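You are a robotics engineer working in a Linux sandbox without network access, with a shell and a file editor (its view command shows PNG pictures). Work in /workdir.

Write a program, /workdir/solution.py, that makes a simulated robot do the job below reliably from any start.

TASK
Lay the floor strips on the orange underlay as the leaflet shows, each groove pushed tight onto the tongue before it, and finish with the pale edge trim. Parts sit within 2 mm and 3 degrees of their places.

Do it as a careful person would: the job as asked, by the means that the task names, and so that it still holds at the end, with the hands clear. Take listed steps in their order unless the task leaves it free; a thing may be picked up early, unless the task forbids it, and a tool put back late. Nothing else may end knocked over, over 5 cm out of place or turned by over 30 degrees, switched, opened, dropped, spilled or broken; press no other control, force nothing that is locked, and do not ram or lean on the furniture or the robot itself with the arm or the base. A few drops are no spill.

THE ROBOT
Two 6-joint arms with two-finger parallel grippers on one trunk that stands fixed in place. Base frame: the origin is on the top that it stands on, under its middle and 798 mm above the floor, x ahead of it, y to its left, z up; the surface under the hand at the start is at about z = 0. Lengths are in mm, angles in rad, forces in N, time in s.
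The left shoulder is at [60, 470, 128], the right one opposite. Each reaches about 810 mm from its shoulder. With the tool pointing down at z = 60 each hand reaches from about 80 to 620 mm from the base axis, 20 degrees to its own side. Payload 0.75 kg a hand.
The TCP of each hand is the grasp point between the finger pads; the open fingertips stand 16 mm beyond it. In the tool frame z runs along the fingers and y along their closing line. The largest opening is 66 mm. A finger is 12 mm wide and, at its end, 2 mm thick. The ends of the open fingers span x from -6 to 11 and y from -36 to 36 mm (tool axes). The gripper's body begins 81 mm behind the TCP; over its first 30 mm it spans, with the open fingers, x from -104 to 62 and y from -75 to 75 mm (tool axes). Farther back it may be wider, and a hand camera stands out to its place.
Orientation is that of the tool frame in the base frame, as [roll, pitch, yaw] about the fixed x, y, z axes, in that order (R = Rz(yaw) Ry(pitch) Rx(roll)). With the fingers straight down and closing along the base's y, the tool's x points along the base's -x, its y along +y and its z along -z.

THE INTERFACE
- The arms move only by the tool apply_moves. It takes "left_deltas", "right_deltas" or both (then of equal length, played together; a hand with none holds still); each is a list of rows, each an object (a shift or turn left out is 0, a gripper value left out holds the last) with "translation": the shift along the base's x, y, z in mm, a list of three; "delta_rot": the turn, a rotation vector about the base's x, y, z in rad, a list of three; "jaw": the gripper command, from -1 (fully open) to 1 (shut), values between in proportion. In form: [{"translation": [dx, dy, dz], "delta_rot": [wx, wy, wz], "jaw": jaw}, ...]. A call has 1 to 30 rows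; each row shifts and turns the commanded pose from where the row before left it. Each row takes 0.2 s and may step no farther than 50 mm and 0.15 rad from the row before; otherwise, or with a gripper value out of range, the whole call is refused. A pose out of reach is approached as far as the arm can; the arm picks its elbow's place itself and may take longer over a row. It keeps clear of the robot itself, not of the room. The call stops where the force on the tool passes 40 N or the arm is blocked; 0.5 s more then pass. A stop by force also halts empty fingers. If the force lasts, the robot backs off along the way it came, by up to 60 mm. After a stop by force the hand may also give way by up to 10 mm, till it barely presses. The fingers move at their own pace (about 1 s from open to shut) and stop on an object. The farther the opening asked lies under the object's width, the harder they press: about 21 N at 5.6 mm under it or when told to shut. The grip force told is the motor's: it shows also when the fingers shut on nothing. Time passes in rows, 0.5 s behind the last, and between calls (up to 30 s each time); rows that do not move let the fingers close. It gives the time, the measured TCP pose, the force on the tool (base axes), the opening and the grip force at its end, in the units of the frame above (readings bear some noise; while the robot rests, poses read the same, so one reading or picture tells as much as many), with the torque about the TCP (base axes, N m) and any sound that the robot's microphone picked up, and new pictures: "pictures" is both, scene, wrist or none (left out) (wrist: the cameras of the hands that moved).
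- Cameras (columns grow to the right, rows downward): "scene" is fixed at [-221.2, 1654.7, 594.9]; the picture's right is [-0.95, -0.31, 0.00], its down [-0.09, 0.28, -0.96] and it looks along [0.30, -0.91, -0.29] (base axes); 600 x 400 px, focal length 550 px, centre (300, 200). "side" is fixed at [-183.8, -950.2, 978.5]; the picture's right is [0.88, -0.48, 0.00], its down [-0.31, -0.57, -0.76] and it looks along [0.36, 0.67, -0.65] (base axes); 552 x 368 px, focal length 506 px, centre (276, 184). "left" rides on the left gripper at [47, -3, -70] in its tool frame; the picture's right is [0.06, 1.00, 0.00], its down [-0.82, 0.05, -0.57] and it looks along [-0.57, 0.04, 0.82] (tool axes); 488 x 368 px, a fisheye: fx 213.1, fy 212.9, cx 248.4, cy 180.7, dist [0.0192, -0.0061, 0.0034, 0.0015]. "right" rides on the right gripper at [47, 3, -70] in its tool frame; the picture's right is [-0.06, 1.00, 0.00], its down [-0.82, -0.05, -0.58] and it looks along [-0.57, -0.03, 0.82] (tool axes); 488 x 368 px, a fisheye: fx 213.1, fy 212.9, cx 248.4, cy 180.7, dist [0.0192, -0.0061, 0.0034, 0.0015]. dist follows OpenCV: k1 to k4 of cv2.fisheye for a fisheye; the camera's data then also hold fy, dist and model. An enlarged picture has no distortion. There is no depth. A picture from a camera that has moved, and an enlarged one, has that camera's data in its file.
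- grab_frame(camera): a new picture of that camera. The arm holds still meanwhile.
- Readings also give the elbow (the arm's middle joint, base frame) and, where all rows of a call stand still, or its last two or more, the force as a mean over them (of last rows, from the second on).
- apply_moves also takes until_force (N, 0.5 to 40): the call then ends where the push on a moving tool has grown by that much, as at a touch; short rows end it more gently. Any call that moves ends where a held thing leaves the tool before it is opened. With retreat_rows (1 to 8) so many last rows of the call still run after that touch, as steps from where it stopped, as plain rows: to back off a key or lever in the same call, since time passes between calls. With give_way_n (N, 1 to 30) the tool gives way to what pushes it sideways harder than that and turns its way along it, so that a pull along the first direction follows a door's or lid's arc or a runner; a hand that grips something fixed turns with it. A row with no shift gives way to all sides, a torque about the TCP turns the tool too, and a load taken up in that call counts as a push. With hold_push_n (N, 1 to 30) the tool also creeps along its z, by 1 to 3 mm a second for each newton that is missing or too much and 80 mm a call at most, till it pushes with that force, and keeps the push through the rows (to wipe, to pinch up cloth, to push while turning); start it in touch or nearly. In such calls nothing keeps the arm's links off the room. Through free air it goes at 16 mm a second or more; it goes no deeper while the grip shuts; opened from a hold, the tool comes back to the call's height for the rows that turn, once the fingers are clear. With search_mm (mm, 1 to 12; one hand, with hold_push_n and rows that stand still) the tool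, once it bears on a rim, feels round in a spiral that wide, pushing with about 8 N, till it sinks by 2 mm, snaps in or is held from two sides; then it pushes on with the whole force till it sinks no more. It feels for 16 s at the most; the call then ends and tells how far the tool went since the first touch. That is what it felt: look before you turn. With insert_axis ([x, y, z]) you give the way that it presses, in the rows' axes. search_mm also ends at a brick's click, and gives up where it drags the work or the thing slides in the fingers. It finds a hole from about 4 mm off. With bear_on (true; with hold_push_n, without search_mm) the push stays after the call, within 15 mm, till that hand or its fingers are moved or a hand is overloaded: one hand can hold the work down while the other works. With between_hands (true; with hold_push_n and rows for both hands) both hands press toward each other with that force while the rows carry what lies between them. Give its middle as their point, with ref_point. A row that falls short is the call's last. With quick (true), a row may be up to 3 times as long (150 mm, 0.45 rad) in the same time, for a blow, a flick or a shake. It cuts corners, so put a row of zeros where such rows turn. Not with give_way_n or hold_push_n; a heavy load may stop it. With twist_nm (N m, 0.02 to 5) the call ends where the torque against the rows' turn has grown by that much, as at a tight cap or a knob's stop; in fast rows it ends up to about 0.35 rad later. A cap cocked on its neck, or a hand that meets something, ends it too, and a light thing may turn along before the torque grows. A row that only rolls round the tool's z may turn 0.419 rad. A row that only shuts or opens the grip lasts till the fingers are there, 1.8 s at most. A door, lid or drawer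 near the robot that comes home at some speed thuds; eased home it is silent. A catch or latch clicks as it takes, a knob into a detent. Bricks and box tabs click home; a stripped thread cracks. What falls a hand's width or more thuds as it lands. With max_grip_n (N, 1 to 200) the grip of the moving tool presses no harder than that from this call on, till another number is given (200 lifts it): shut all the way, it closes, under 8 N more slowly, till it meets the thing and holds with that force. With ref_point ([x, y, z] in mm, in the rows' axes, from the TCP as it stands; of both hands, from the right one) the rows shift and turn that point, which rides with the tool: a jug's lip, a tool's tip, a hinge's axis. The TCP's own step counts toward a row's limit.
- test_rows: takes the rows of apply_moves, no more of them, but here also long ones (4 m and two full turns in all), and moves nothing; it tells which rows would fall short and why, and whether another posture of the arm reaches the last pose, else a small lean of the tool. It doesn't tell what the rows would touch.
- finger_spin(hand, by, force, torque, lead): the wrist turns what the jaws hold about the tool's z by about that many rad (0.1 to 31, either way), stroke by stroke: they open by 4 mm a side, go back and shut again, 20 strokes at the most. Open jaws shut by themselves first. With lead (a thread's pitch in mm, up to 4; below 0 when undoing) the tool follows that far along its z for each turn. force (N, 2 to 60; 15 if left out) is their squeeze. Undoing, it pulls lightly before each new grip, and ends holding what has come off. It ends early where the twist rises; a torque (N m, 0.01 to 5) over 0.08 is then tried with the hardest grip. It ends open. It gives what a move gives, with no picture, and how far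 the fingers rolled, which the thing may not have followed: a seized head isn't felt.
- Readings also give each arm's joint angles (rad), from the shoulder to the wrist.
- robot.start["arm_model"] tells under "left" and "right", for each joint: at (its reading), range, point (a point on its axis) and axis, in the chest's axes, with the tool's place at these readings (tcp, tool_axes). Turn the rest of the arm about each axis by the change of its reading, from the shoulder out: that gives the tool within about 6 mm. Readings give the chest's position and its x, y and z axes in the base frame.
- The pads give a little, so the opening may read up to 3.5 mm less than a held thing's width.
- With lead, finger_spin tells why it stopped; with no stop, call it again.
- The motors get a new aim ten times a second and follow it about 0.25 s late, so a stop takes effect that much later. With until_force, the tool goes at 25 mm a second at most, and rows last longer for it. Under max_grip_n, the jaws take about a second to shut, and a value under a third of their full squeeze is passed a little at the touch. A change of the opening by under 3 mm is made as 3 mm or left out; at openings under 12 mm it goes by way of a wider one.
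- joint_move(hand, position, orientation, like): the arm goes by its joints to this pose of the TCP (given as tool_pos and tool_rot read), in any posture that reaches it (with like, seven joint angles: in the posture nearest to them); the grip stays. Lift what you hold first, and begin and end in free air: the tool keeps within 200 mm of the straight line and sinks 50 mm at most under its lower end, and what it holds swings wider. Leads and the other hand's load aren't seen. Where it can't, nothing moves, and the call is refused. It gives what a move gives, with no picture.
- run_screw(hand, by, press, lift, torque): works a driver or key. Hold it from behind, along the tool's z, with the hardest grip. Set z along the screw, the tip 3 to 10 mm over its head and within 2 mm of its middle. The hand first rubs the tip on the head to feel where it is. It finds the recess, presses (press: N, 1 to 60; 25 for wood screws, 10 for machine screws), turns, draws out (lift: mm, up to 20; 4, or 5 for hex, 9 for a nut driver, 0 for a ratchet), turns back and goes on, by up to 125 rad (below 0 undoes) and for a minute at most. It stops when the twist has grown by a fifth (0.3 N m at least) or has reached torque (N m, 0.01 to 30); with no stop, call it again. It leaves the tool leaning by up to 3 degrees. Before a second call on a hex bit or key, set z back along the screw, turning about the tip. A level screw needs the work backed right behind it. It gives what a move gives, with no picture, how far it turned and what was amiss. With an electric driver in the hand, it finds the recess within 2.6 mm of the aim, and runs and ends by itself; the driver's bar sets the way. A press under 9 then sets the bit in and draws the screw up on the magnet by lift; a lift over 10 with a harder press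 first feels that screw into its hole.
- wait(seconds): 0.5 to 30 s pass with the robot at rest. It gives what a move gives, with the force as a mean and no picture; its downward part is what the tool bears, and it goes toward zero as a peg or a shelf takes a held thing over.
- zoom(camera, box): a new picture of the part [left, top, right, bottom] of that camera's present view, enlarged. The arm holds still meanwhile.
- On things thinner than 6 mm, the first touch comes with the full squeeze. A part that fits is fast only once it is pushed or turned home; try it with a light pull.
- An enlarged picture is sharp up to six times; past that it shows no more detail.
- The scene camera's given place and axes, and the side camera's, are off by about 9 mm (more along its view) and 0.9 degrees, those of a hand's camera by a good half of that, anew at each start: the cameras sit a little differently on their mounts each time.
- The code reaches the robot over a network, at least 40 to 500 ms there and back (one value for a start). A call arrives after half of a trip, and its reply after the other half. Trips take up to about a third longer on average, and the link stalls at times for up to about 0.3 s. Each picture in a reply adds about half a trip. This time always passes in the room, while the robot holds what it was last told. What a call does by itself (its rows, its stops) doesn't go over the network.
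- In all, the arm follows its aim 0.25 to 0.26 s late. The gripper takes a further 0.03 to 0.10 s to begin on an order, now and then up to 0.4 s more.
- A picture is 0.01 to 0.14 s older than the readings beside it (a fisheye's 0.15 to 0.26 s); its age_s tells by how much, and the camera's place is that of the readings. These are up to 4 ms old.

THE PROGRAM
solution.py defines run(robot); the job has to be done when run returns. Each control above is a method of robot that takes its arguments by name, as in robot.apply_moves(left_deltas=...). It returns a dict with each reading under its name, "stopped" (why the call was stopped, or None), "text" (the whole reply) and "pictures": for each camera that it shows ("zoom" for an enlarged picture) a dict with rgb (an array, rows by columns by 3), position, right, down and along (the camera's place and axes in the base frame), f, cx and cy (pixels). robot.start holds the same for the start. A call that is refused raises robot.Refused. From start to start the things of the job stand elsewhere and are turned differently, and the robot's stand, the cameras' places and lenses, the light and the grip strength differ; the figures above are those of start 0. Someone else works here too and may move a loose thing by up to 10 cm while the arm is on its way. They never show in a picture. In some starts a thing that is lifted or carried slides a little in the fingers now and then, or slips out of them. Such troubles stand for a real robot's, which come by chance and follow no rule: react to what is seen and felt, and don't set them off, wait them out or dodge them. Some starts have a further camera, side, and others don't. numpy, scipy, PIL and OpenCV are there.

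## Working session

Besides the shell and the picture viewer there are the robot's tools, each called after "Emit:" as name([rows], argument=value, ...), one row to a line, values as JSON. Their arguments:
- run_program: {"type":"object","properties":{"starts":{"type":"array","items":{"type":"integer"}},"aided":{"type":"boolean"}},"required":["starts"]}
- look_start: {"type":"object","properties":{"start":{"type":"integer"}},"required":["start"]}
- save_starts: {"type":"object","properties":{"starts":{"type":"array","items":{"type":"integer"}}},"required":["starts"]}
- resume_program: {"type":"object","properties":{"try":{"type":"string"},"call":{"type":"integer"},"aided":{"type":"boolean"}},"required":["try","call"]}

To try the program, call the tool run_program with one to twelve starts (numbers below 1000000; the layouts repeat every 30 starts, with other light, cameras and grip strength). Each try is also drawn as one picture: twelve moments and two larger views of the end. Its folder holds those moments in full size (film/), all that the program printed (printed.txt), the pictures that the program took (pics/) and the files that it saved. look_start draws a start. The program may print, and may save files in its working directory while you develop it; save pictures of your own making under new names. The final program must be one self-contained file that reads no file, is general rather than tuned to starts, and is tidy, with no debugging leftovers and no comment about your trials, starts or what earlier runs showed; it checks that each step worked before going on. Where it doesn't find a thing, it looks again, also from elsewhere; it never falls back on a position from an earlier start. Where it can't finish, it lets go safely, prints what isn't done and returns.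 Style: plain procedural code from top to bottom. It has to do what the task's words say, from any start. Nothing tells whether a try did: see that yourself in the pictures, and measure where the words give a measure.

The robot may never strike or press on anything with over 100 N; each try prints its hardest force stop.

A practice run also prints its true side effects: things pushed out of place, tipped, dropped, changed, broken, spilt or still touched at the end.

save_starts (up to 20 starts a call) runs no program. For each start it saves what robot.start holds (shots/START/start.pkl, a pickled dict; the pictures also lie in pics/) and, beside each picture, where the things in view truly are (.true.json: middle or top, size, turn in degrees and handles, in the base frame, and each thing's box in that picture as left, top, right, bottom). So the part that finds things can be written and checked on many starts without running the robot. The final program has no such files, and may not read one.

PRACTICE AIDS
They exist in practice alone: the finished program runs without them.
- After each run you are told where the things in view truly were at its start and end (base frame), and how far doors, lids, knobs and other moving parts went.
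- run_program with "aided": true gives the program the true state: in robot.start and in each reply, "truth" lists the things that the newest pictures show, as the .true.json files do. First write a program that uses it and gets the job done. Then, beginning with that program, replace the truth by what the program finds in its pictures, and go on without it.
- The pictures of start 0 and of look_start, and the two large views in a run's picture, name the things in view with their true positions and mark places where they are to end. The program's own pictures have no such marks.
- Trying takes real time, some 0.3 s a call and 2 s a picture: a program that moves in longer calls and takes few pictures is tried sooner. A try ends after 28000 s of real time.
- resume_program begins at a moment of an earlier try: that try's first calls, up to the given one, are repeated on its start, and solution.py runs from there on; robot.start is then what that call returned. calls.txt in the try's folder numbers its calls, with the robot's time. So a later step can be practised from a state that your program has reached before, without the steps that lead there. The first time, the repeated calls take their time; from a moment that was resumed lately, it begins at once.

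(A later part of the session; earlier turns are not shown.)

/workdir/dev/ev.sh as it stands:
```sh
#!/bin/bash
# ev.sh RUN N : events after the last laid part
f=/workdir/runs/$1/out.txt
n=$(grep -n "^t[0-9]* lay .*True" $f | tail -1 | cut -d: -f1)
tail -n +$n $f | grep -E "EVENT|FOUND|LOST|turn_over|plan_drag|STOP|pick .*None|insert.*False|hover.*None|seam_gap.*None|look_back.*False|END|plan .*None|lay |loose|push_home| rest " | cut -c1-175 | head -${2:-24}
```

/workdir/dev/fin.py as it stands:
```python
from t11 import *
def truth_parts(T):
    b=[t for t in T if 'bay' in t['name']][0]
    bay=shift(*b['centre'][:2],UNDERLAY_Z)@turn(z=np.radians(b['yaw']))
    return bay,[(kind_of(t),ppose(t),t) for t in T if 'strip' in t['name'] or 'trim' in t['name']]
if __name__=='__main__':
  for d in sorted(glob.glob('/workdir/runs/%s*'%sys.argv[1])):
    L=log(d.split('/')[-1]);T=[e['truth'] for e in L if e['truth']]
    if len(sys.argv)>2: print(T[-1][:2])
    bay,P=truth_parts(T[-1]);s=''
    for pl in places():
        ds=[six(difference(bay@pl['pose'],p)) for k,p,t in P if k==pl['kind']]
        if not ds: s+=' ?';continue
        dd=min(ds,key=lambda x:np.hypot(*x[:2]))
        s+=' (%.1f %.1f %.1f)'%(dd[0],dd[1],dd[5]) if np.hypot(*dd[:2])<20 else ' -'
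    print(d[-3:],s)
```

```bash
cd /workdir; for s in 357 374 334; do echo == $s; dev/ev.sh 030_start$s 22; done
```

```text
== 357
t1271 lay {long [0.0 -65.5 15.0 y0]} -> True #725 v152 cpu5
t1273   plan_drag {short [341.0 130.0 25.6 y176] s1.00} True -> (left [391.1 113.6 32.0 y-4] [-39.9   2.7   0. ] [313.6 142.3 25.6 y158]) #728 v154 cpu0
t1356    FOUND [310.7 132.4  29.8] tilt 12  awk 6 | true [306.0, 138.0, 17.0] y-188 tilt 0
t1356  plan {short [312.3 131.8 37.1 y174] s1.00} {short [105.0 -65.5 15.0 y0]} -> (left [-12.0 -2.5 2.0 y-0] None) #778 v165 cpu0
t1361  pick left {short [312.3 131.8 37.1 y174] s1.00} [-12.0 -2.5 2.0 y-0] 0.35 -> None #781 v166 cpu0
t1392    LOST [314.5 134.2  18.4] tilt 1  awk 6 | true [306.0, 138.0, 17.0] y-188 tilt 0
t1424    LOST [314.  133.9  17.9] tilt 1  awk 6 | true [306.0, 138.0, 17.0] y-188 tilt 0
t1461    LOST [314.2 134.2  17.4] tilt 0  awk 6 | true [306.0, 138.0, 17.0] y-188 tilt 0
t1492    LOST [314.8 134.4  18.3] tilt 1  awk 6 | true [306.0, 138.0, 17.0] y-188 tilt 0
t1525    loose s1.00(314,134,25) s0.63(322,82,60) t0.55(372,175,24)
t1586    LOST [322.2  82.1  53.5] tilt 0  awk 0 | true [306.0, 138.0, 17.0] y-188 tilt 0
t1616    LOST [314.7 134.   18.6] tilt 1  awk 11 | true [306.0, 138.0, 17.0] y-188 tilt 0
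t1662    LOST [314.6 134.   18.2] tilt 1  awk 12 | true [306.0, 138.0, 17.0] y-188 tilt 0
t1690    LOST [314.6 134.   18.4] tilt 1  awk 12 | true [306.0, 138.0, 17.0] y-188 tilt 0
t1725    loose t0.83(374,175,25) s0.66(315,139,36) s0.55(188,375,36)
t1776    LOST [188.9 375.3  29.4] tilt 0  awk 0 | true [306.0, 138.0, 17.0] y-188 tilt 0
t1820    LOST [314.6 134.4  18.3] tilt 0  awk 12 | true [306.0, 138.0, 17.0] y-188 tilt 0
t1826  plan {short [314.7 134.3 26.3 y172] s1.00} {short [105.0 -65.5 15.0 y0]} -> (left [-12.0 -2.5 2.0 y-0] None) #1029 v317 cpu1
t1840  pick left {short [314.7 134.3 26.3 y172] s1.00} [-12.0 -2.5 2.0 y-0] 0.15 -> None #1033 v318 cpu0
t1896    loose s1.00(314,134,26) t0.83(374,175,25)
t1935    LOST [314.5 134.2  18.4] tilt 1  awk 13 | true [306.0, 138.0, 17.0] y-188 tilt 0
t1967    LOST [314.3 134.3  17.2] tilt 0  awk 12 | true [306.0, 138.0, 17.0] y-188 tilt 0
== 374
t428 lay {short [-105.0 24.5 15.0 y0]} -> True #302 v58 cpu27
t436  plan {long [466.4 -317.1 24.9 y179] s1.00} {long [0.0 24.5 15.0 y0]} -> (right [0.0 -2.5 2.0 y-0] None) #306 v60 cpu0
t451 EVENT drop long [0 0] [ 6.3 39.4]
t509    LOST [376.3 -29.3  59.5] tilt 39  awk 7 | true [359.0, -37.0, 57.0] y39 tilt 90
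t519  plan {long [293.9 -238.0 26.6 y179] s1.00} {long [0.0 24.5 15.0 y0]} -> (right [0.0 -2.5 2.0 y-0] None) #344 v73 cpu0
t540   insert right {long [0.0 24.5 15.0 y0]} [1.2 -2.3 -0.1 y0] -> False #360 v75 cpu0
t547   insert right {long [0.0 24.5 15.0 y0]} [1.8 0.1 -2.7 y-1] -> False #366 v76 cpu0
t553   insert right {long [0.0 24.5 15.0 y0]} [1.4 -0.1 -2.7 y-1] -> False #372 v77 cpu0
t567   rest right {long [0.0 24.5 15.0 y0]} [1.4 -0.1 -2.7 y-1] [-40.0 -90.0 15.0 y180] -> [263.0 15.5 47.0 y90] #379 v78 cpu2
t569  plan {long [263.0 15.5 47.0 y90] s1.00} {long [0.0 24.5 15.0 y0]} -> (right [-0.0 -2.5 2.0 y180] None) #382 v79 cpu0
t595   insert right {long [0.0 24.5 15.0 y0]} [0.1 -2.5 -0.7 y-180] -> False #399 v81 cpu0
t602   insert right {long [0.0 24.5 15.0 y0]} [-0.2 -2.3 -0.2 y180] -> False #405 v82 cpu0
t608   insert right {long [0.0 24.5 15.0 y0]} [0.1 -2.7 -0.6 y180] -> False #411 v83 cpu0
t616   rest right {long [0.0 24.5 15.0 y0]} [0.1 -2.7 -0.6 y180] [-40.0 -90.0 15.0 y0] -> [262.9 17.1 47.0 y-90] #418 v84 cpu0
t618  plan {long [262.9 17.1 47.0 y-90] s1.00} {long [0.0 24.5 15.0 y0]} -> (right [0.0 -2.5 2.0 y-0] None) #421 v85 cpu0
t638   insert right {long [0.0 24.5 15.0 y0]} [1.6 -2.5 -0.1 y-0] -> False #436 v87 cpu0
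t644   insert right {long [0.0 24.5 15.0 y0]} [1.2 -2.5 -0.0 y-0] -> False #441 v88 cpu0
t650   insert right {long [0.0 24.5 15.0 y0]} [1.6 -2.3 -0.4 y-0] -> False #447 v89 cpu0
t660   rest right {long [0.0 24.5 15.0 y0]} [1.6 -2.3 -0.4 y-0] [-40.0 -90.0 15.0 y90] -> [263.6 15.0 47.0 y0] #454 v90 cpu0
t670  plan {long [263.6 15.0 47.0 y0] s1.00} {long [0.0 24.5 15.0 y0]} -> (right [0.0 -2.5 2.0 y-0] None) #458 v91 cpu0
t693   insert right {long [0.0 24.5 15.0 y0]} [-1.2 -2.2 0.0 y0] -> False #472 v93 cpu0
t699   insert right {long [0.0 24.5 15.0 y0]} [0.2 -2.4 -0.5 y-0] -> False #478 v94 cpu0
== 334
t2864 lay {short [105.0 -65.5 15.0 y0]} -> True #2195 v375 cpu35
t2890 EVENT drop trim [0 0] [-180.   109.1]
t2945    FOUND [173.7 110.4  11.2] tilt 0 flipped awk 0 | true [176.0, 113.0, 8.0] y88 tilt 180
t2945  plan {trim [173.8 110.5 18.7 y88] s1.00} {trim [0.0 -102.0 15.0 y0]} -> (left [-45.0 0.0 2.0 y180] None) #2246 v395 cpu0
t2957  pick left {trim [173.8 110.5 18.7 y88] s1.00} [-45.0 0.0 2.0 y180] 0.35 -> None #2253 v396 cpu0
t2974    FOUND [172.5 109.7  10.6] tilt 0 flipped awk 0 | true [176.0, 113.0, 8.0] y88 tilt 180
t2974  plan {trim [172.5 109.7 18.1 y88] s1.00} {trim [0.0 -102.0 15.0 y0]} -> (left [45.0 0.0 2.0 y180] None) #2263 v400 cpu0
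t2987  pick left {trim [172.5 109.7 18.1 y88] s1.00} [45.0 0.0 2.0 y180] 0.15 -> None #2271 v401 cpu0
t3012   plan_drag {trim [175.0 111.5 20.2 y-92] s1.00} True -> (left [194.1 266.7 23.8 y88] [ -1.6 -40.    0. ] [170.9 77.9 20.2 y-93]) #2286 v408 cpu0
t3076    FOUND [172.7  83.   12.9] tilt 0 flipped awk 0 | true [174.0, 86.0, 8.0] y87 tilt 180
t3076  plan {trim [172.6 83.1 20.4 y87] s1.00} {trim [0.0 -102.0 15.0 y0]} -> (left [45.0 0.0 2.0 y180] None) #2330 v416 cpu0
t3083  pick left {trim [172.6 83.1 20.4 y87] s1.00} [45.0 0.0 2.0 y180] 0.35 -> None #2337 v417 cpu0
t3100    FOUND [170.5  82.3  11.3] tilt 0 flipped awk 0 | true [174.0, 86.0, 8.0] y87 tilt 180
t3100  plan {trim [170.4 82.4 18.8 y87] s1.00} {trim [0.0 -102.0 15.0 y0]} -> (left [45.0 0.0 2.0 y180] None) #2347 v421 cpu0
t3108  pick left {trim [170.4 82.4 18.8 y87] s1.00} [45.0 0.0 2.0 y180] 0.15 -> None #2354 v422 cpu0
t3125    FOUND [169.9  82.   11.3] tilt 0 flipped awk 0 | true [174.0, 86.0, 8.0] y87 tilt 180
t3125   plan_drag {trim [169.9 82.0 18.8 y87] s1.00} True -> (left [189.8 237.2 23.5 y-93] [ -1.8 -40.    0. ] [165.6 48.4 18.8 y86]) #2364 v426 cpu0
t3190    FOUND [170.3  47.2  13.8] tilt 2 flipped awk 0 | true [172.0, 50.0, 8.0] y86 tilt 180
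t3190  plan {trim [170.6 47.2 21.3 y86] s1.00} {trim [0.0 -102.0 15.0 y0]} -> (left [45.0 0.0 2.0 y180] None) #2408 v434 cpu0
t3198  pick left {trim [170.6 47.2 21.3 y86] s1.00} [45.0 0.0 2.0 y180] 0.35 -> None #2415 v435 cpu0
t3215    FOUND [168.6  45.2  11.3] tilt 0 flipped awk 0 | true [172.0, 50.0, 8.0] y86 tilt 180
t3215  plan {trim [168.6 45.2 18.8 y86] s1.00} {trim [0.0 -102.0 15.0 y0]} -> (left [45.0 0.0 2.0 y180] None) #2425 v439 cpu0
```

```bash
cd /workdir; awk '/^t1456  plan/,/^t1509  pick/' runs/030_start330/out.txt | cut -c1-150 | head -40; echo; awk '/^t2945  plan/,/^t2987  pick/' runs/030_start334/out.txt | cut -c1-150 | grep -v fit | head -40; cat dev/s2.py
```

```text
t1456  plan {long [515.6 -53.9 26.0 y98] s1.00} {long [0.0 -65.5 15.0 y0]} -> (right [-36.7 -2.5 2.2 y180] None) #1127 v208 cpu0
t1459       . r f [523.8 -89.5  98. ] err [ 0.6 -2.9  3.3] [0.2 0.2 0.1] F [  4.3 -10.2  -1. ] op 62.2
t1460       . r f [523.8 -89.5  55.6] err [-1.1 -2.1  3. ] [-0.1 -0.   0.1] F [-0.2  2.   1.7] op 62.2
t1460       . fit [-0.8 -0.2 -1.9 -0.3 -0.5  0.2] s0.36 m22.4 False
t1460  pick right {long [515.6 -53.9 26.0 y98] s1.00} [-36.7 -2.5 2.2 y180] 0.35 -> None #1130 v209 cpu0
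t1468       . bay [ 0.2  1.2 -0.1] True
t1486       . fit [ 0.1 -0.1 -0.   0.4  0.1  0. ] s0.65 m33.8 True
t1486       . fit [-0.  -0.   0.1 -0.  -0.2 -0.1] s0.67 m26.6 True
t1486       . fit [ 0.   0.2  0.2  0.2 -0.  -0.2] s0.49 m21.7 True
t1486       . fit [-0.1  0.2  8.6  0.4  0.1 -0. ] s0.52 m11.2 True
t1486   tongue_side { } {long [515.9 -55.4 25.6 y98] s1.00} -> True #1140 v214 cpu0
t1486   is_upside_down { } {long [515.8 -55.3 25.7 y98] s1.00} -> False #1140 v214 cpu0
t1486  examine {long [515.6 -53.9 26.0 y98] s1.00} -> True #1140 v214 cpu5
t1486  plan {long [515.8 -55.3 25.7 y98] s1.00} {long [0.0 -65.5 15.0 y0]} -> (right [-6.7 -2.5 2.2 y180] [-40.0 0.0 30.0 y180]) #1140 v214 cpu1
t1490       . r f [519.7 -61.3  98. ] err [-4.5 -3.2 -0. ] [-0.2 -0.1  0.1] F [  4.3 -11.6  -1.8] op 62.2
t1491       . r f [519.7 -61.3  54.9] err [0.2 0.4 3. ] [ 0.1 -0.4 -0.3] F [-0.9  1.5  2.5] op 62.2
t1491       . fit [ 1.1 -0.5 -1.   0.4  0.   0.3] s0.42 m19.9 False
t1491  pick right {long [515.8 -55.3 25.7 y98] s1.00} [-6.7 -2.5 2.2 y180] 0.15 -> None #1143 v215 cpu0
t1498       . bay [ 0.2  0.  -0. ] True
t1504       . fit [0.  0.1 0.2 0.3 0.1 0.1] s0.67 m34.9 True
t1504       . fit [ 0.1 -0.2  0.2  0.   0.1  0.2] s0.65 m26.7 True
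t1504       . fit [ 0.2  0.3 -0.6  0.  -0.1 -0.1] s0.49 m21.1 True
t1504       . fit [-0.  -0.6  7.1  0.3 -0.  -0.2] s0.52 m12.0 True
t1504   tongue_side { } {long [516.3 -54.6 26.2 y98] s1.00} -> True #1149 v218 cpu0
t1504   is_upside_down { } {long [515.8 -54.5 25.8 y98] s1.00} -> False #1149 v218 cpu0
t1504  examine {long [515.8 -55.3 25.7 y98] s1.00} -> True #1149 v218 cpu1
t1504  plan {long [515.8 -54.5 25.8 y98] s1.00} {long [0.0 -65.5 15.0 y0]} -> (right [-6.7 -2.5 2.2 y180] [-40.0 0.0 30.0 y180]) #1149 v218 cpu1
t1508       . r f [519.8 -60.5  98. ] err [-5.4 -4.2 -1.5] [-0.4  0.4  0.1] F [ 5.3 -9.9 -1.6] op 62.2
t1509       . r f [519.8 -60.5  55. ] err [-0.2  1.2  1.5] [-0.  -0.2  0. ] F [-0.6  2.   2.7] op 62.2
t1509       . fit [ 0.5 -0.4 -0.9  0.8  0.   0.1] s0.42 m19.8 False
t1509  pick right {long [515.8 -54.5 25.8 y98] s1.00} [-6.7 -2.5 2.2 y180] 0.15 -> None #1152 v219 cpu0

t2945  plan {trim [173.8 110.5 18.7 y88] s1.00} {trim [0.0 -102.0 15.0 y0]} -> (left [-45.0 0.0 2.0 y180] None) #2246 v395 cpu0
t2951       . l f [172.5  65.8  98. ] err [-0.6  0.   0.3] [-0.1 -0.  -0.2] F [ 2.5 -6.5 -0.4] op 40.2
t2953       . l f [172.5  65.8  48.2] err [-0.1 -0.4 -0.4] [-0.2 -0.1  0.2] F [ 0.1 -2.3  3.1] op 40.2
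t2954       . l f [171.6  65.6  26.6] err [-0.5  0.9  0.3] [-0.1  0.   0.2] F [ 1.3 -1.1  4.9] op 40.2
t2955       . l T [171.5  65.6  23.6] err [-0.3  0.9  3.3] [ 0.1 -0.   0.2] F [-1.3  2.3 15.6] op 39.8
t2956       . l T [171.5  65.5  21.6] err [-0.3  0.8  5.3] [ 0.1 -0.   0.1] F [-2.   4.1 18.3] op 39.8
t2957       . l T [171.5  65.5  23.6] err [ 0.4 -2.   5.9] [ 0.2  0.4 -0.2] F [-0.8  1.7 -2.6] op 40.2
t2957  pick left {trim [173.8 110.5 18.7 y88] s1.00} [-45.0 0.0 2.0 y180] 0.35 -> None #2253 v396 cpu0
t2964       . bay [-0.4 -0.3 -0.2] True
t2974   groove_side {trim [172.5 109.7 18.1 y-92] s1.00} -> True #2263 v400 cpu0
t2974   is_upside_down { } {trim [172.5 109.7 18.1 y88] s1.00} -> True #2263 v400 cpu0
t2974  examine {trim [173.8 110.5 18.7 y88] s1.00} -> True #2263 v400 cpu2
t2974    FOUND [172.5 109.7  10.6] tilt 0 flipped awk 0 | true [176.0, 113.0, 8.0] y88 tilt 180
t2974  plan {trim [172.5 109.7 18.1 y88] s1.00} {trim [0.0 -102.0 15.0 y0]} -> (left [45.0 0.0 2.0 y180] None) #2263 v400 cpu0
t2981       . l f [174.3 154.7  98. ] err [-0.   0.9 -0.1] [ 0.   0.1 -0. ] F [ 1.8 -3.5 -1.6] op 40.2
t2982       . l f [174.3 154.7  47.1] err [-0.5 -0.6  0.6] [-0.1  0.2  0.4] F [ 0.1 -1.5  2.5] op 40.2
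t2983       . l f [176.5 154.7  40.8] err [1.4 1.2 0.3] [-0.3  0.1 -0.1] F [ 0.6 -0.3  2.5] op 40.2
t2984       . l f [176.4 154.7  26.8] err [-0.1 -0.3 -0. ] [ 0.2  0.1 -0.1] F [ 0.7 -0.1  8.1] op 39.8
t2985       . l T [176.4 154.7  23.8] err [ 0.1 -0.3  2.9] [ 0.3  0.3 -0.1] F [-1.6  1.7 18.5] op 39.8
t2986       . l T [176.4 154.7  21.8] err [ 0.1 -0.2  4.8] [ 0.5  0.3 -0.1] F [-2.6  5.  21.4] op 39.4
t2987       . l T [176.4 154.7  23.8] err [ 0.3 -0.7  3.7] [ 0.3  0.6 -0.2] F [-1.4  2.2 -1.7] op 40.2
t2987  pick left {trim [172.5 109.7 18.1 y88] s1.00} [45.0 0.0 2.0 y180] 0.15 -> None #2271 v401 cpu0
from fin import *
ims=[]
for a in sys.argv[1:]:
    r,i=a.rsplit(':',1);L=log('*'+r)
    for i in map(int,i.split(',')):
        e=L[i];v=V(e);items=[]
        if e['fits']:
            f=max(e['fits'],key=lambda f:f['merit']);items=[(f['pose'],part_sites(v,f['kind'],f['pose'])[0],(0,255,255))]
        if e['truth'] and e['tag']!='zoom':
            near=sorted([t for t in e['truth'] if 'strip' in t['name'] or 'trim' in t['name']],key=lambda t:np.linalg.norm(t['centre'][:2]-v['tool'][:2,3]))[:2]
            print(r,i,e['tag'],v['tool'][:3,3].round(),[(t['name'][:4],t['centre'],t['yaw'],t['tilt']) for t in near])
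        im=show(v,items,1.3,.8,'%s %d %s'%(r,i,e['tag']));o=np.zeros((478,634,3),np.uint8);im=im[:478,:634];o[:im.shape[0],:im.shape[1]]=im;ims.append(o)
grid(ims,3 if len(ims)>4 else 2)
```

```bash
cd /workdir; awk '/^t1642    loose/,/^t1718    LOST/' runs/030_start338/out.txt | cut -c1-150 | grep -v "\. fit"| head -30; echo; awk '/^t1361  pick/,/^t1392    LOST/' runs/030_start357/out.txt | cut -c1-150 | head -44; echo;  awk '/^t451 EVENT/,/^t509    LOST/' runs/030_start374/out.txt | cut -c1-150 | grep -v "\. fit" | head -30; grep -E "EVENT|FOUND|LOST|plan_drag|turn_over| lay |^t[0-9]* lay" runs/030_start341/out.txt | head -42 | cut -c1-160
```

```text
t1642    loose t0.85(373,191,24) s0.59(223,151,21)
t1654       . bay [ 0.6 -0.1 -0.1] True
t1682    tumbled 0.66(234,152,35 t33) 0.35(224,221,26 t9) 0.33(180,231,21 t9) 0.33(178,167,25 t10)
t1682   trace_tumbled {short [223.1 151.8 21.7 y-104] s0.59} False -> True #897 v205 cpu5
t1718  examine {short [223.1 151.8 21.7 y-104] s0.59} -> False #906 v209 cpu26
t1718    LOST [234.4 153.   35.2] tilt 33  awk 0 | true [228.0, 148.0, 34.0] y85 tilt 147

t1361  pick left {short [312.3 131.8 37.1 y174] s1.00} [-12.0 -2.5 2.0 y-0] 0.35 -> None #781 v166 cpu0
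t1369       . bay [ 0.1 -0.1 -0. ] True
t1372       . fit [ 0.   0.2 -0.1 -0.   0.3  0. ] s0.80 m20.7 True
t1372       . fit [-0.1 -0.1 -0.1 -0.3 -0.2  0.2] s0.80 m18.9 True
t1372       . fit [-0.   0.3  0.3 -0.1 -0.2  0.1] s0.88 m22.0 True
t1372       . fit [ 0.1 -0.4  0.2  0.3  0.2  0.2] s0.89 m21.5 True
t1372   tongue_side { } {short [314.6 134.7 26.0 y172] s1.00} -> False #787 v169 cpu0
t1375       . fit [ 0.2  0.   0.4 -0.1  0.4 -0.3] s0.83 m19.7 True
t1375       . fit [ 0.   0.1 -0.1 -0.1 -0.3  0.3] s0.79 m20.2 True
t1375       . fit [-0.2  0.2  0.2  0.4 -0.2 -0.3] s0.88 m22.7 True
t1375       . fit [-0.  -0.3 -0.3  0.   0.   0.3] s0.89 m21.2 True
t1375   tongue_side { } {short [314.3 134.7 25.6 y-8] s1.00} -> False #790 v171 cpu0
t1378       . fit [ 0.  -0.  -0.   0.3  0.3  0.2] s0.75 m19.4 True
t1378       . fit [-0.   0.1 -0.  -0.2 -0.3  0.4] s0.76 m19.1 True
t1378       . fit [-0.1  0.4 -0.1  0.1 -0.2  0.2] s0.89 m22.0 True
t1378       . fit [ 0.1 -0.4 -0.2 -0.1  0.3 -0.1] s0.89 m20.7 True
t1378   tongue_side { } {short [314.9 134.7 26.3 y172] s1.00} -> False #793 v173 cpu0
t1382       . fit [-0.1 -0.1  0.2  0.   0.2 -0.2] s0.81 m22.1 True
t1382       . fit [ 0.1  0.   0.1  0.2  0.2 -0.4] s0.82 m19.0 True
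t1382       . fit [-0.2  0.3  0.3 -0.4 -0.4  0. ] s0.89 m22.7 True
t1382       . fit [ 0.2 -0.3  0.5 -0.1 -0.1  0.1] s0.88 m22.1 True
t1382   tongue_side { } {short [314.2 134.5 25.5 y172] s1.00} -> False #796 v175 cpu0
t1385       . fit [-0.2  0.1  0.4 -0.  -0.2  0. ] s0.82 m20.9 True
t1385       . fit [ 0.2 -0.1  0.6  0.3 -0.1  0.1] s0.80 m19.6 True
t1385       . fit [-0.   0.4 -0.2  0.4 -0.1  0.3] s0.87 m23.1 True
t1385       . fit [ 0.2 -0.3  0.3 -0.   0.  -0.1] s0.89 m22.3 True
t1385   tongue_side { } {short [314.2 134.6 25.2 y172] s1.00} -> False #799 v177 cpu0
t1389       . fit [-0.1  0.   0.2  0.  -0.3 -0.2] s0.84 m21.2 True
t1389       . fit [ 0.   0.1  0.5  0.4 -0.2  0.2] s0.82 m19.5 True
t1389       . fit [-0.1  0.2  0.4 -0.3 -0.1 -0. ] s0.89 m21.9 True
t1389       . fit [ 0.3 -0.4  0.4  0.4 -0.1 -0.2] s0.89 m21.1 True
t1389   tongue_side { } {short [314.7 134.7 25.2 y172] s1.00} -> False #802 v179 cpu0
t1392       . fit [ 0.1  0.1 -0.3 -0.7 -0.1  0.1] s0.80 m20.2 True
t1392       . fit [-0.1 -0.2 -0.7 -0.4  0.5  0.6] s0.82 m19.7 True
t1392       . fit [-0.1  0.3 -0.1 -0.1 -0.6  0. ] s0.89 m22.4 True
t1392       . fit [ 0.1 -0.2  0.3  0.5  0.4 -0.1] s0.87 m21.1 True
t1392   tongue_side { } {short [314.4 134.7 26.3 y172] s1.00} -> False #805 v181 cpu0
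t1392  examine {short [312.3 131.8 37.1 y174] s1.00} -> False #805 v181 cpu8
t1392    LOST [314.5 134.2  18.4] tilt 1  awk 6 | true [306.0, 138.0, 17.0] y-188 tilt 0

t451 EVENT drop long [0 0] [ 6.3 39.4]
t460       . bay [ 1.5  1.6 -0.1] True
t474    tumbled 0.48(376,-29,59 t39) 0.30(342,-29,60 t30) 0.16(177,-96,23 t19)
t474   trace_tumbled {long [390.1 -27.6 40.0 y88] s1.00} True -> True #330 v66 cpu6
t509  examine {long [390.1 -27.6 40.0 y88] s1.00} -> False #338 v70 cpu24
t509    LOST [376.3 -29.3  59.5] tilt 39  awk 7 | true [359.0, -37.0, 57.0] y39 tilt 90
t142 EVENT drop long [0 0] [ -61.5 -141.3]
t182    FOUND [ 240.2 -178.1   39. ] tilt 5  awk 0 | true [241.0, -179.0, 39.0] y-81 tilt 6
t243 lay {long [-70.0 69.5 15.0 y0]} -> True #129 v31 cpu9
t265 EVENT drop long [0 0] [-15.9  71.9]
t312    FOUND [267.2  36.5  55.5] tilt 1  awk 0 | true [271.0, 32.0, 55.0] y-8 tilt 0
t373 lay {long [70.0 69.5 15.0 y0]} -> True #200 v45 cpu9
t397 EVENT drop short [0.  0.8] [-30.2 171. ]
t440    FOUND [197.4 122.7  17.2] tilt 0  awk 21 | true [202.0, 118.0, 17.0] y2 tilt 0
t440   plan_drag {short [197.4 122.8 24.7 y3] s1.00} True -> (left [248.7 115.9 30.7 y-87] [-64.9  -2.9   0. ] [152.6 136.4 24.7 y-27]) #232 v55 cpu0
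t526    FOUND [152.8 119.2   8.7] tilt 2  awk 26 | true [158.0, 115.0, 8.0] y3 tilt 0
t526   plan_drag {short [153.1 119.4 16.2 y3] s1.00} True -> (left [204.2 112.7 21.4 y-87] [-39.9  -2.    0. ] [124.5 128.2 16.2 y-15]) #286 v62 cpu0
t602    FOUND [122.1 119.1   9. ] tilt 1  awk 22 | true [127.0, 115.0, 8.0] y2 tilt 0
t602   plan_drag {short [122.3 119.1 16.5 y2] s1.00} True -> (left [177.1 120.9 21.8 y-178] [-40.   -1.4   0. ] [88.3 117.9 16.5 y2]) #331 v69 cpu0
t672    FOUND [ 86.9 117.8   9.1] tilt 0  awk 10 | true [92.0, 113.0, 8.0] y2 tilt 0
t672   plan_drag {short [86.9 117.8 16.6 y2] s1.00} True -> (left [145.5 120.3 21.8 y2] [-40.   -1.7   0. ] [52.9 116.4 16.6 y2]) #374 v76 cpu0
t766    LOST [ 61.5 116.6  15.8] tilt 3  awk 12 | true [64.0, 112.0, 8.0] y2 tilt 0
t851 lay {short [-105.0 24.5 15.0 y0]} -> True #470 v91 cpu47
t900 EVENT drop long [-1.2  0. ] [  92.7 -135.2]
t939    FOUND [ 413.7 -193.9   30. ] tilt 44  awk 5 | true [417.0, -199.0, 28.0] y24 tilt 44
t1016 lay {long [0.0 24.5 15.0 y0]} -> True #560 v113 cpu12
t1040 EVENT drop short [0 0] [-31.9 149.5]
t1071    FOUND [239.8 112.3  33.6] tilt 59  awk 5 | true [244.0, 111.0, 32.0] y-176 tilt 62
t1071   plan_drag {short [239.5 118.8 37.4 y4] s1.00} False -> (left [241.4 101.0 69.0 y-176] [-1.9 40.   0. ] [237.6 158.7 37.4 y4]) #589 v121 cpu0
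t1185    LOST [237.9 152.3  33.6] tilt 59  awk 6 | true [242.0, 164.0, 152.0] y-7 tilt 88
t1201    FOUND [315.9 414.9  13.7] tilt 14  awk 0 | true [322.0, 414.0, 13.0] y-191 tilt 13
t1266 lay {short [105.0 24.5 15.0 y0]} -> True #693 v139 cpu30
t1295 EVENT drop long [0 0] [ 56. -24.]
t1334    FOUND [347.4 -56.3  51.5] tilt 8  awk 0 | true [349.0, -60.0, 50.0] y-73 tilt 9
t1389 lay {long [-70.0 -20.5 15.0 y0]} -> True #761 v154 cpu9
t1408    FOUND [ 414.1 -193.7   30.2] tilt 43  awk 0 | true [417.0, -199.0, 28.0] y24 tilt 43
t1483 lay {long [70.0 -20.5 15.0 y0]} -> True #817 v168 cpu8
t1568   plan_drag {short [192.5 532.9 15.6 y-81] s1.00} True -> None #843 v180 cpu0
t1598    FOUND [192.1 532.9   7.9] tilt 1  awk 999 | true [196.0, 530.0, 8.0] y-82 tilt 0
t1598   plan_drag {short [192.2 533.0 15.4 y-82] s1.00} False -> None #858 v187 cpu0
t1627    FOUND [192.3 532.7   8.4] tilt 0  awk 999 | true [196.0, 530.0, 8.0] y-82 tilt 0
t1627   plan_drag {short [192.4 532.8 15.9 y-81] s1.00} True -> None #873 v194 cpu0
t1676    LOST [173.  378.4  29.3] tilt 1  awk 0 | true [196.0, 530.0, 8.0] y-82 tilt 0
t1707    FOUND [192.2 533.    8. ] tilt 0  awk 999 | true [196.0, 530.0, 8.0] y-82 tilt 0
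t1707   plan_drag {short [192.3 533.1 15.5 y-82] s1.00} False -> None #908 v210 cpu0
t1736    FOUND [192.2 532.8   8.2] tilt 1  awk 999 | true [196.0, 530.0, 8.0] y-82 tilt 0
t1736   plan_drag {short [192.2 532.9 15.7 y-82] s1.00} True -> None #923 v217 cpu0
t1822    FOUND [192.2 533.    8.1] tilt 1  awk 999 | true [196.0, 530.0, 8.0] y-82 tilt 0
```

```bash
cd /workdir/dev; python3 -W ignore s2.py 030_start330:209,215,213 030_start357:168,169,171 030_start338:206,207 030_start374:67
```

```text
030_start330 209 pick [523. -92.  59.] [('long', [527.0, -54.0, 17.0], -172.0, 180), ('long', [396.0, -33.0, 40.0], 8.0, 0)]
030_start330 215 pick [520. -61.  58.] [('long', [527.0, -54.0, 17.0], -172.0, 180), ('long', [396.0, -33.0, 40.0], 8.0, 0)]
030_start330 213 examine [519. -70. 101.] [('long', [527.0, -54.0, 17.0], -172.0, 180), ('long', [396.0, -33.0, 40.0], 8.0, 0)]
030_start357 168 examine [313. 134. 113.] [('shor', [306.0, 138.0, 17.0], -98.0, 0), ('pale', [365.0, 176.0, 17.0], -90.0, 0)]
030_start338 206 examine [254. 155. 116.] [('shor', [228.0, 148.0, 34.0], 175.0, 147), ('long', [220.0, 51.0, 40.0], 85.0, 0)]
030_start338 207 examine [233. 157. 215.] [('shor', [228.0, 148.0, 34.0], 175.0, 147), ('long', [220.0, 51.0, 40.0], 85.0, 0)]
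030_start374 67 examine [376. -14. 139.] [('long', [359.0, -37.0, 57.0], 129.0, 90), ('long', [418.0, 41.0, 40.0], 0.0, 0)]
```

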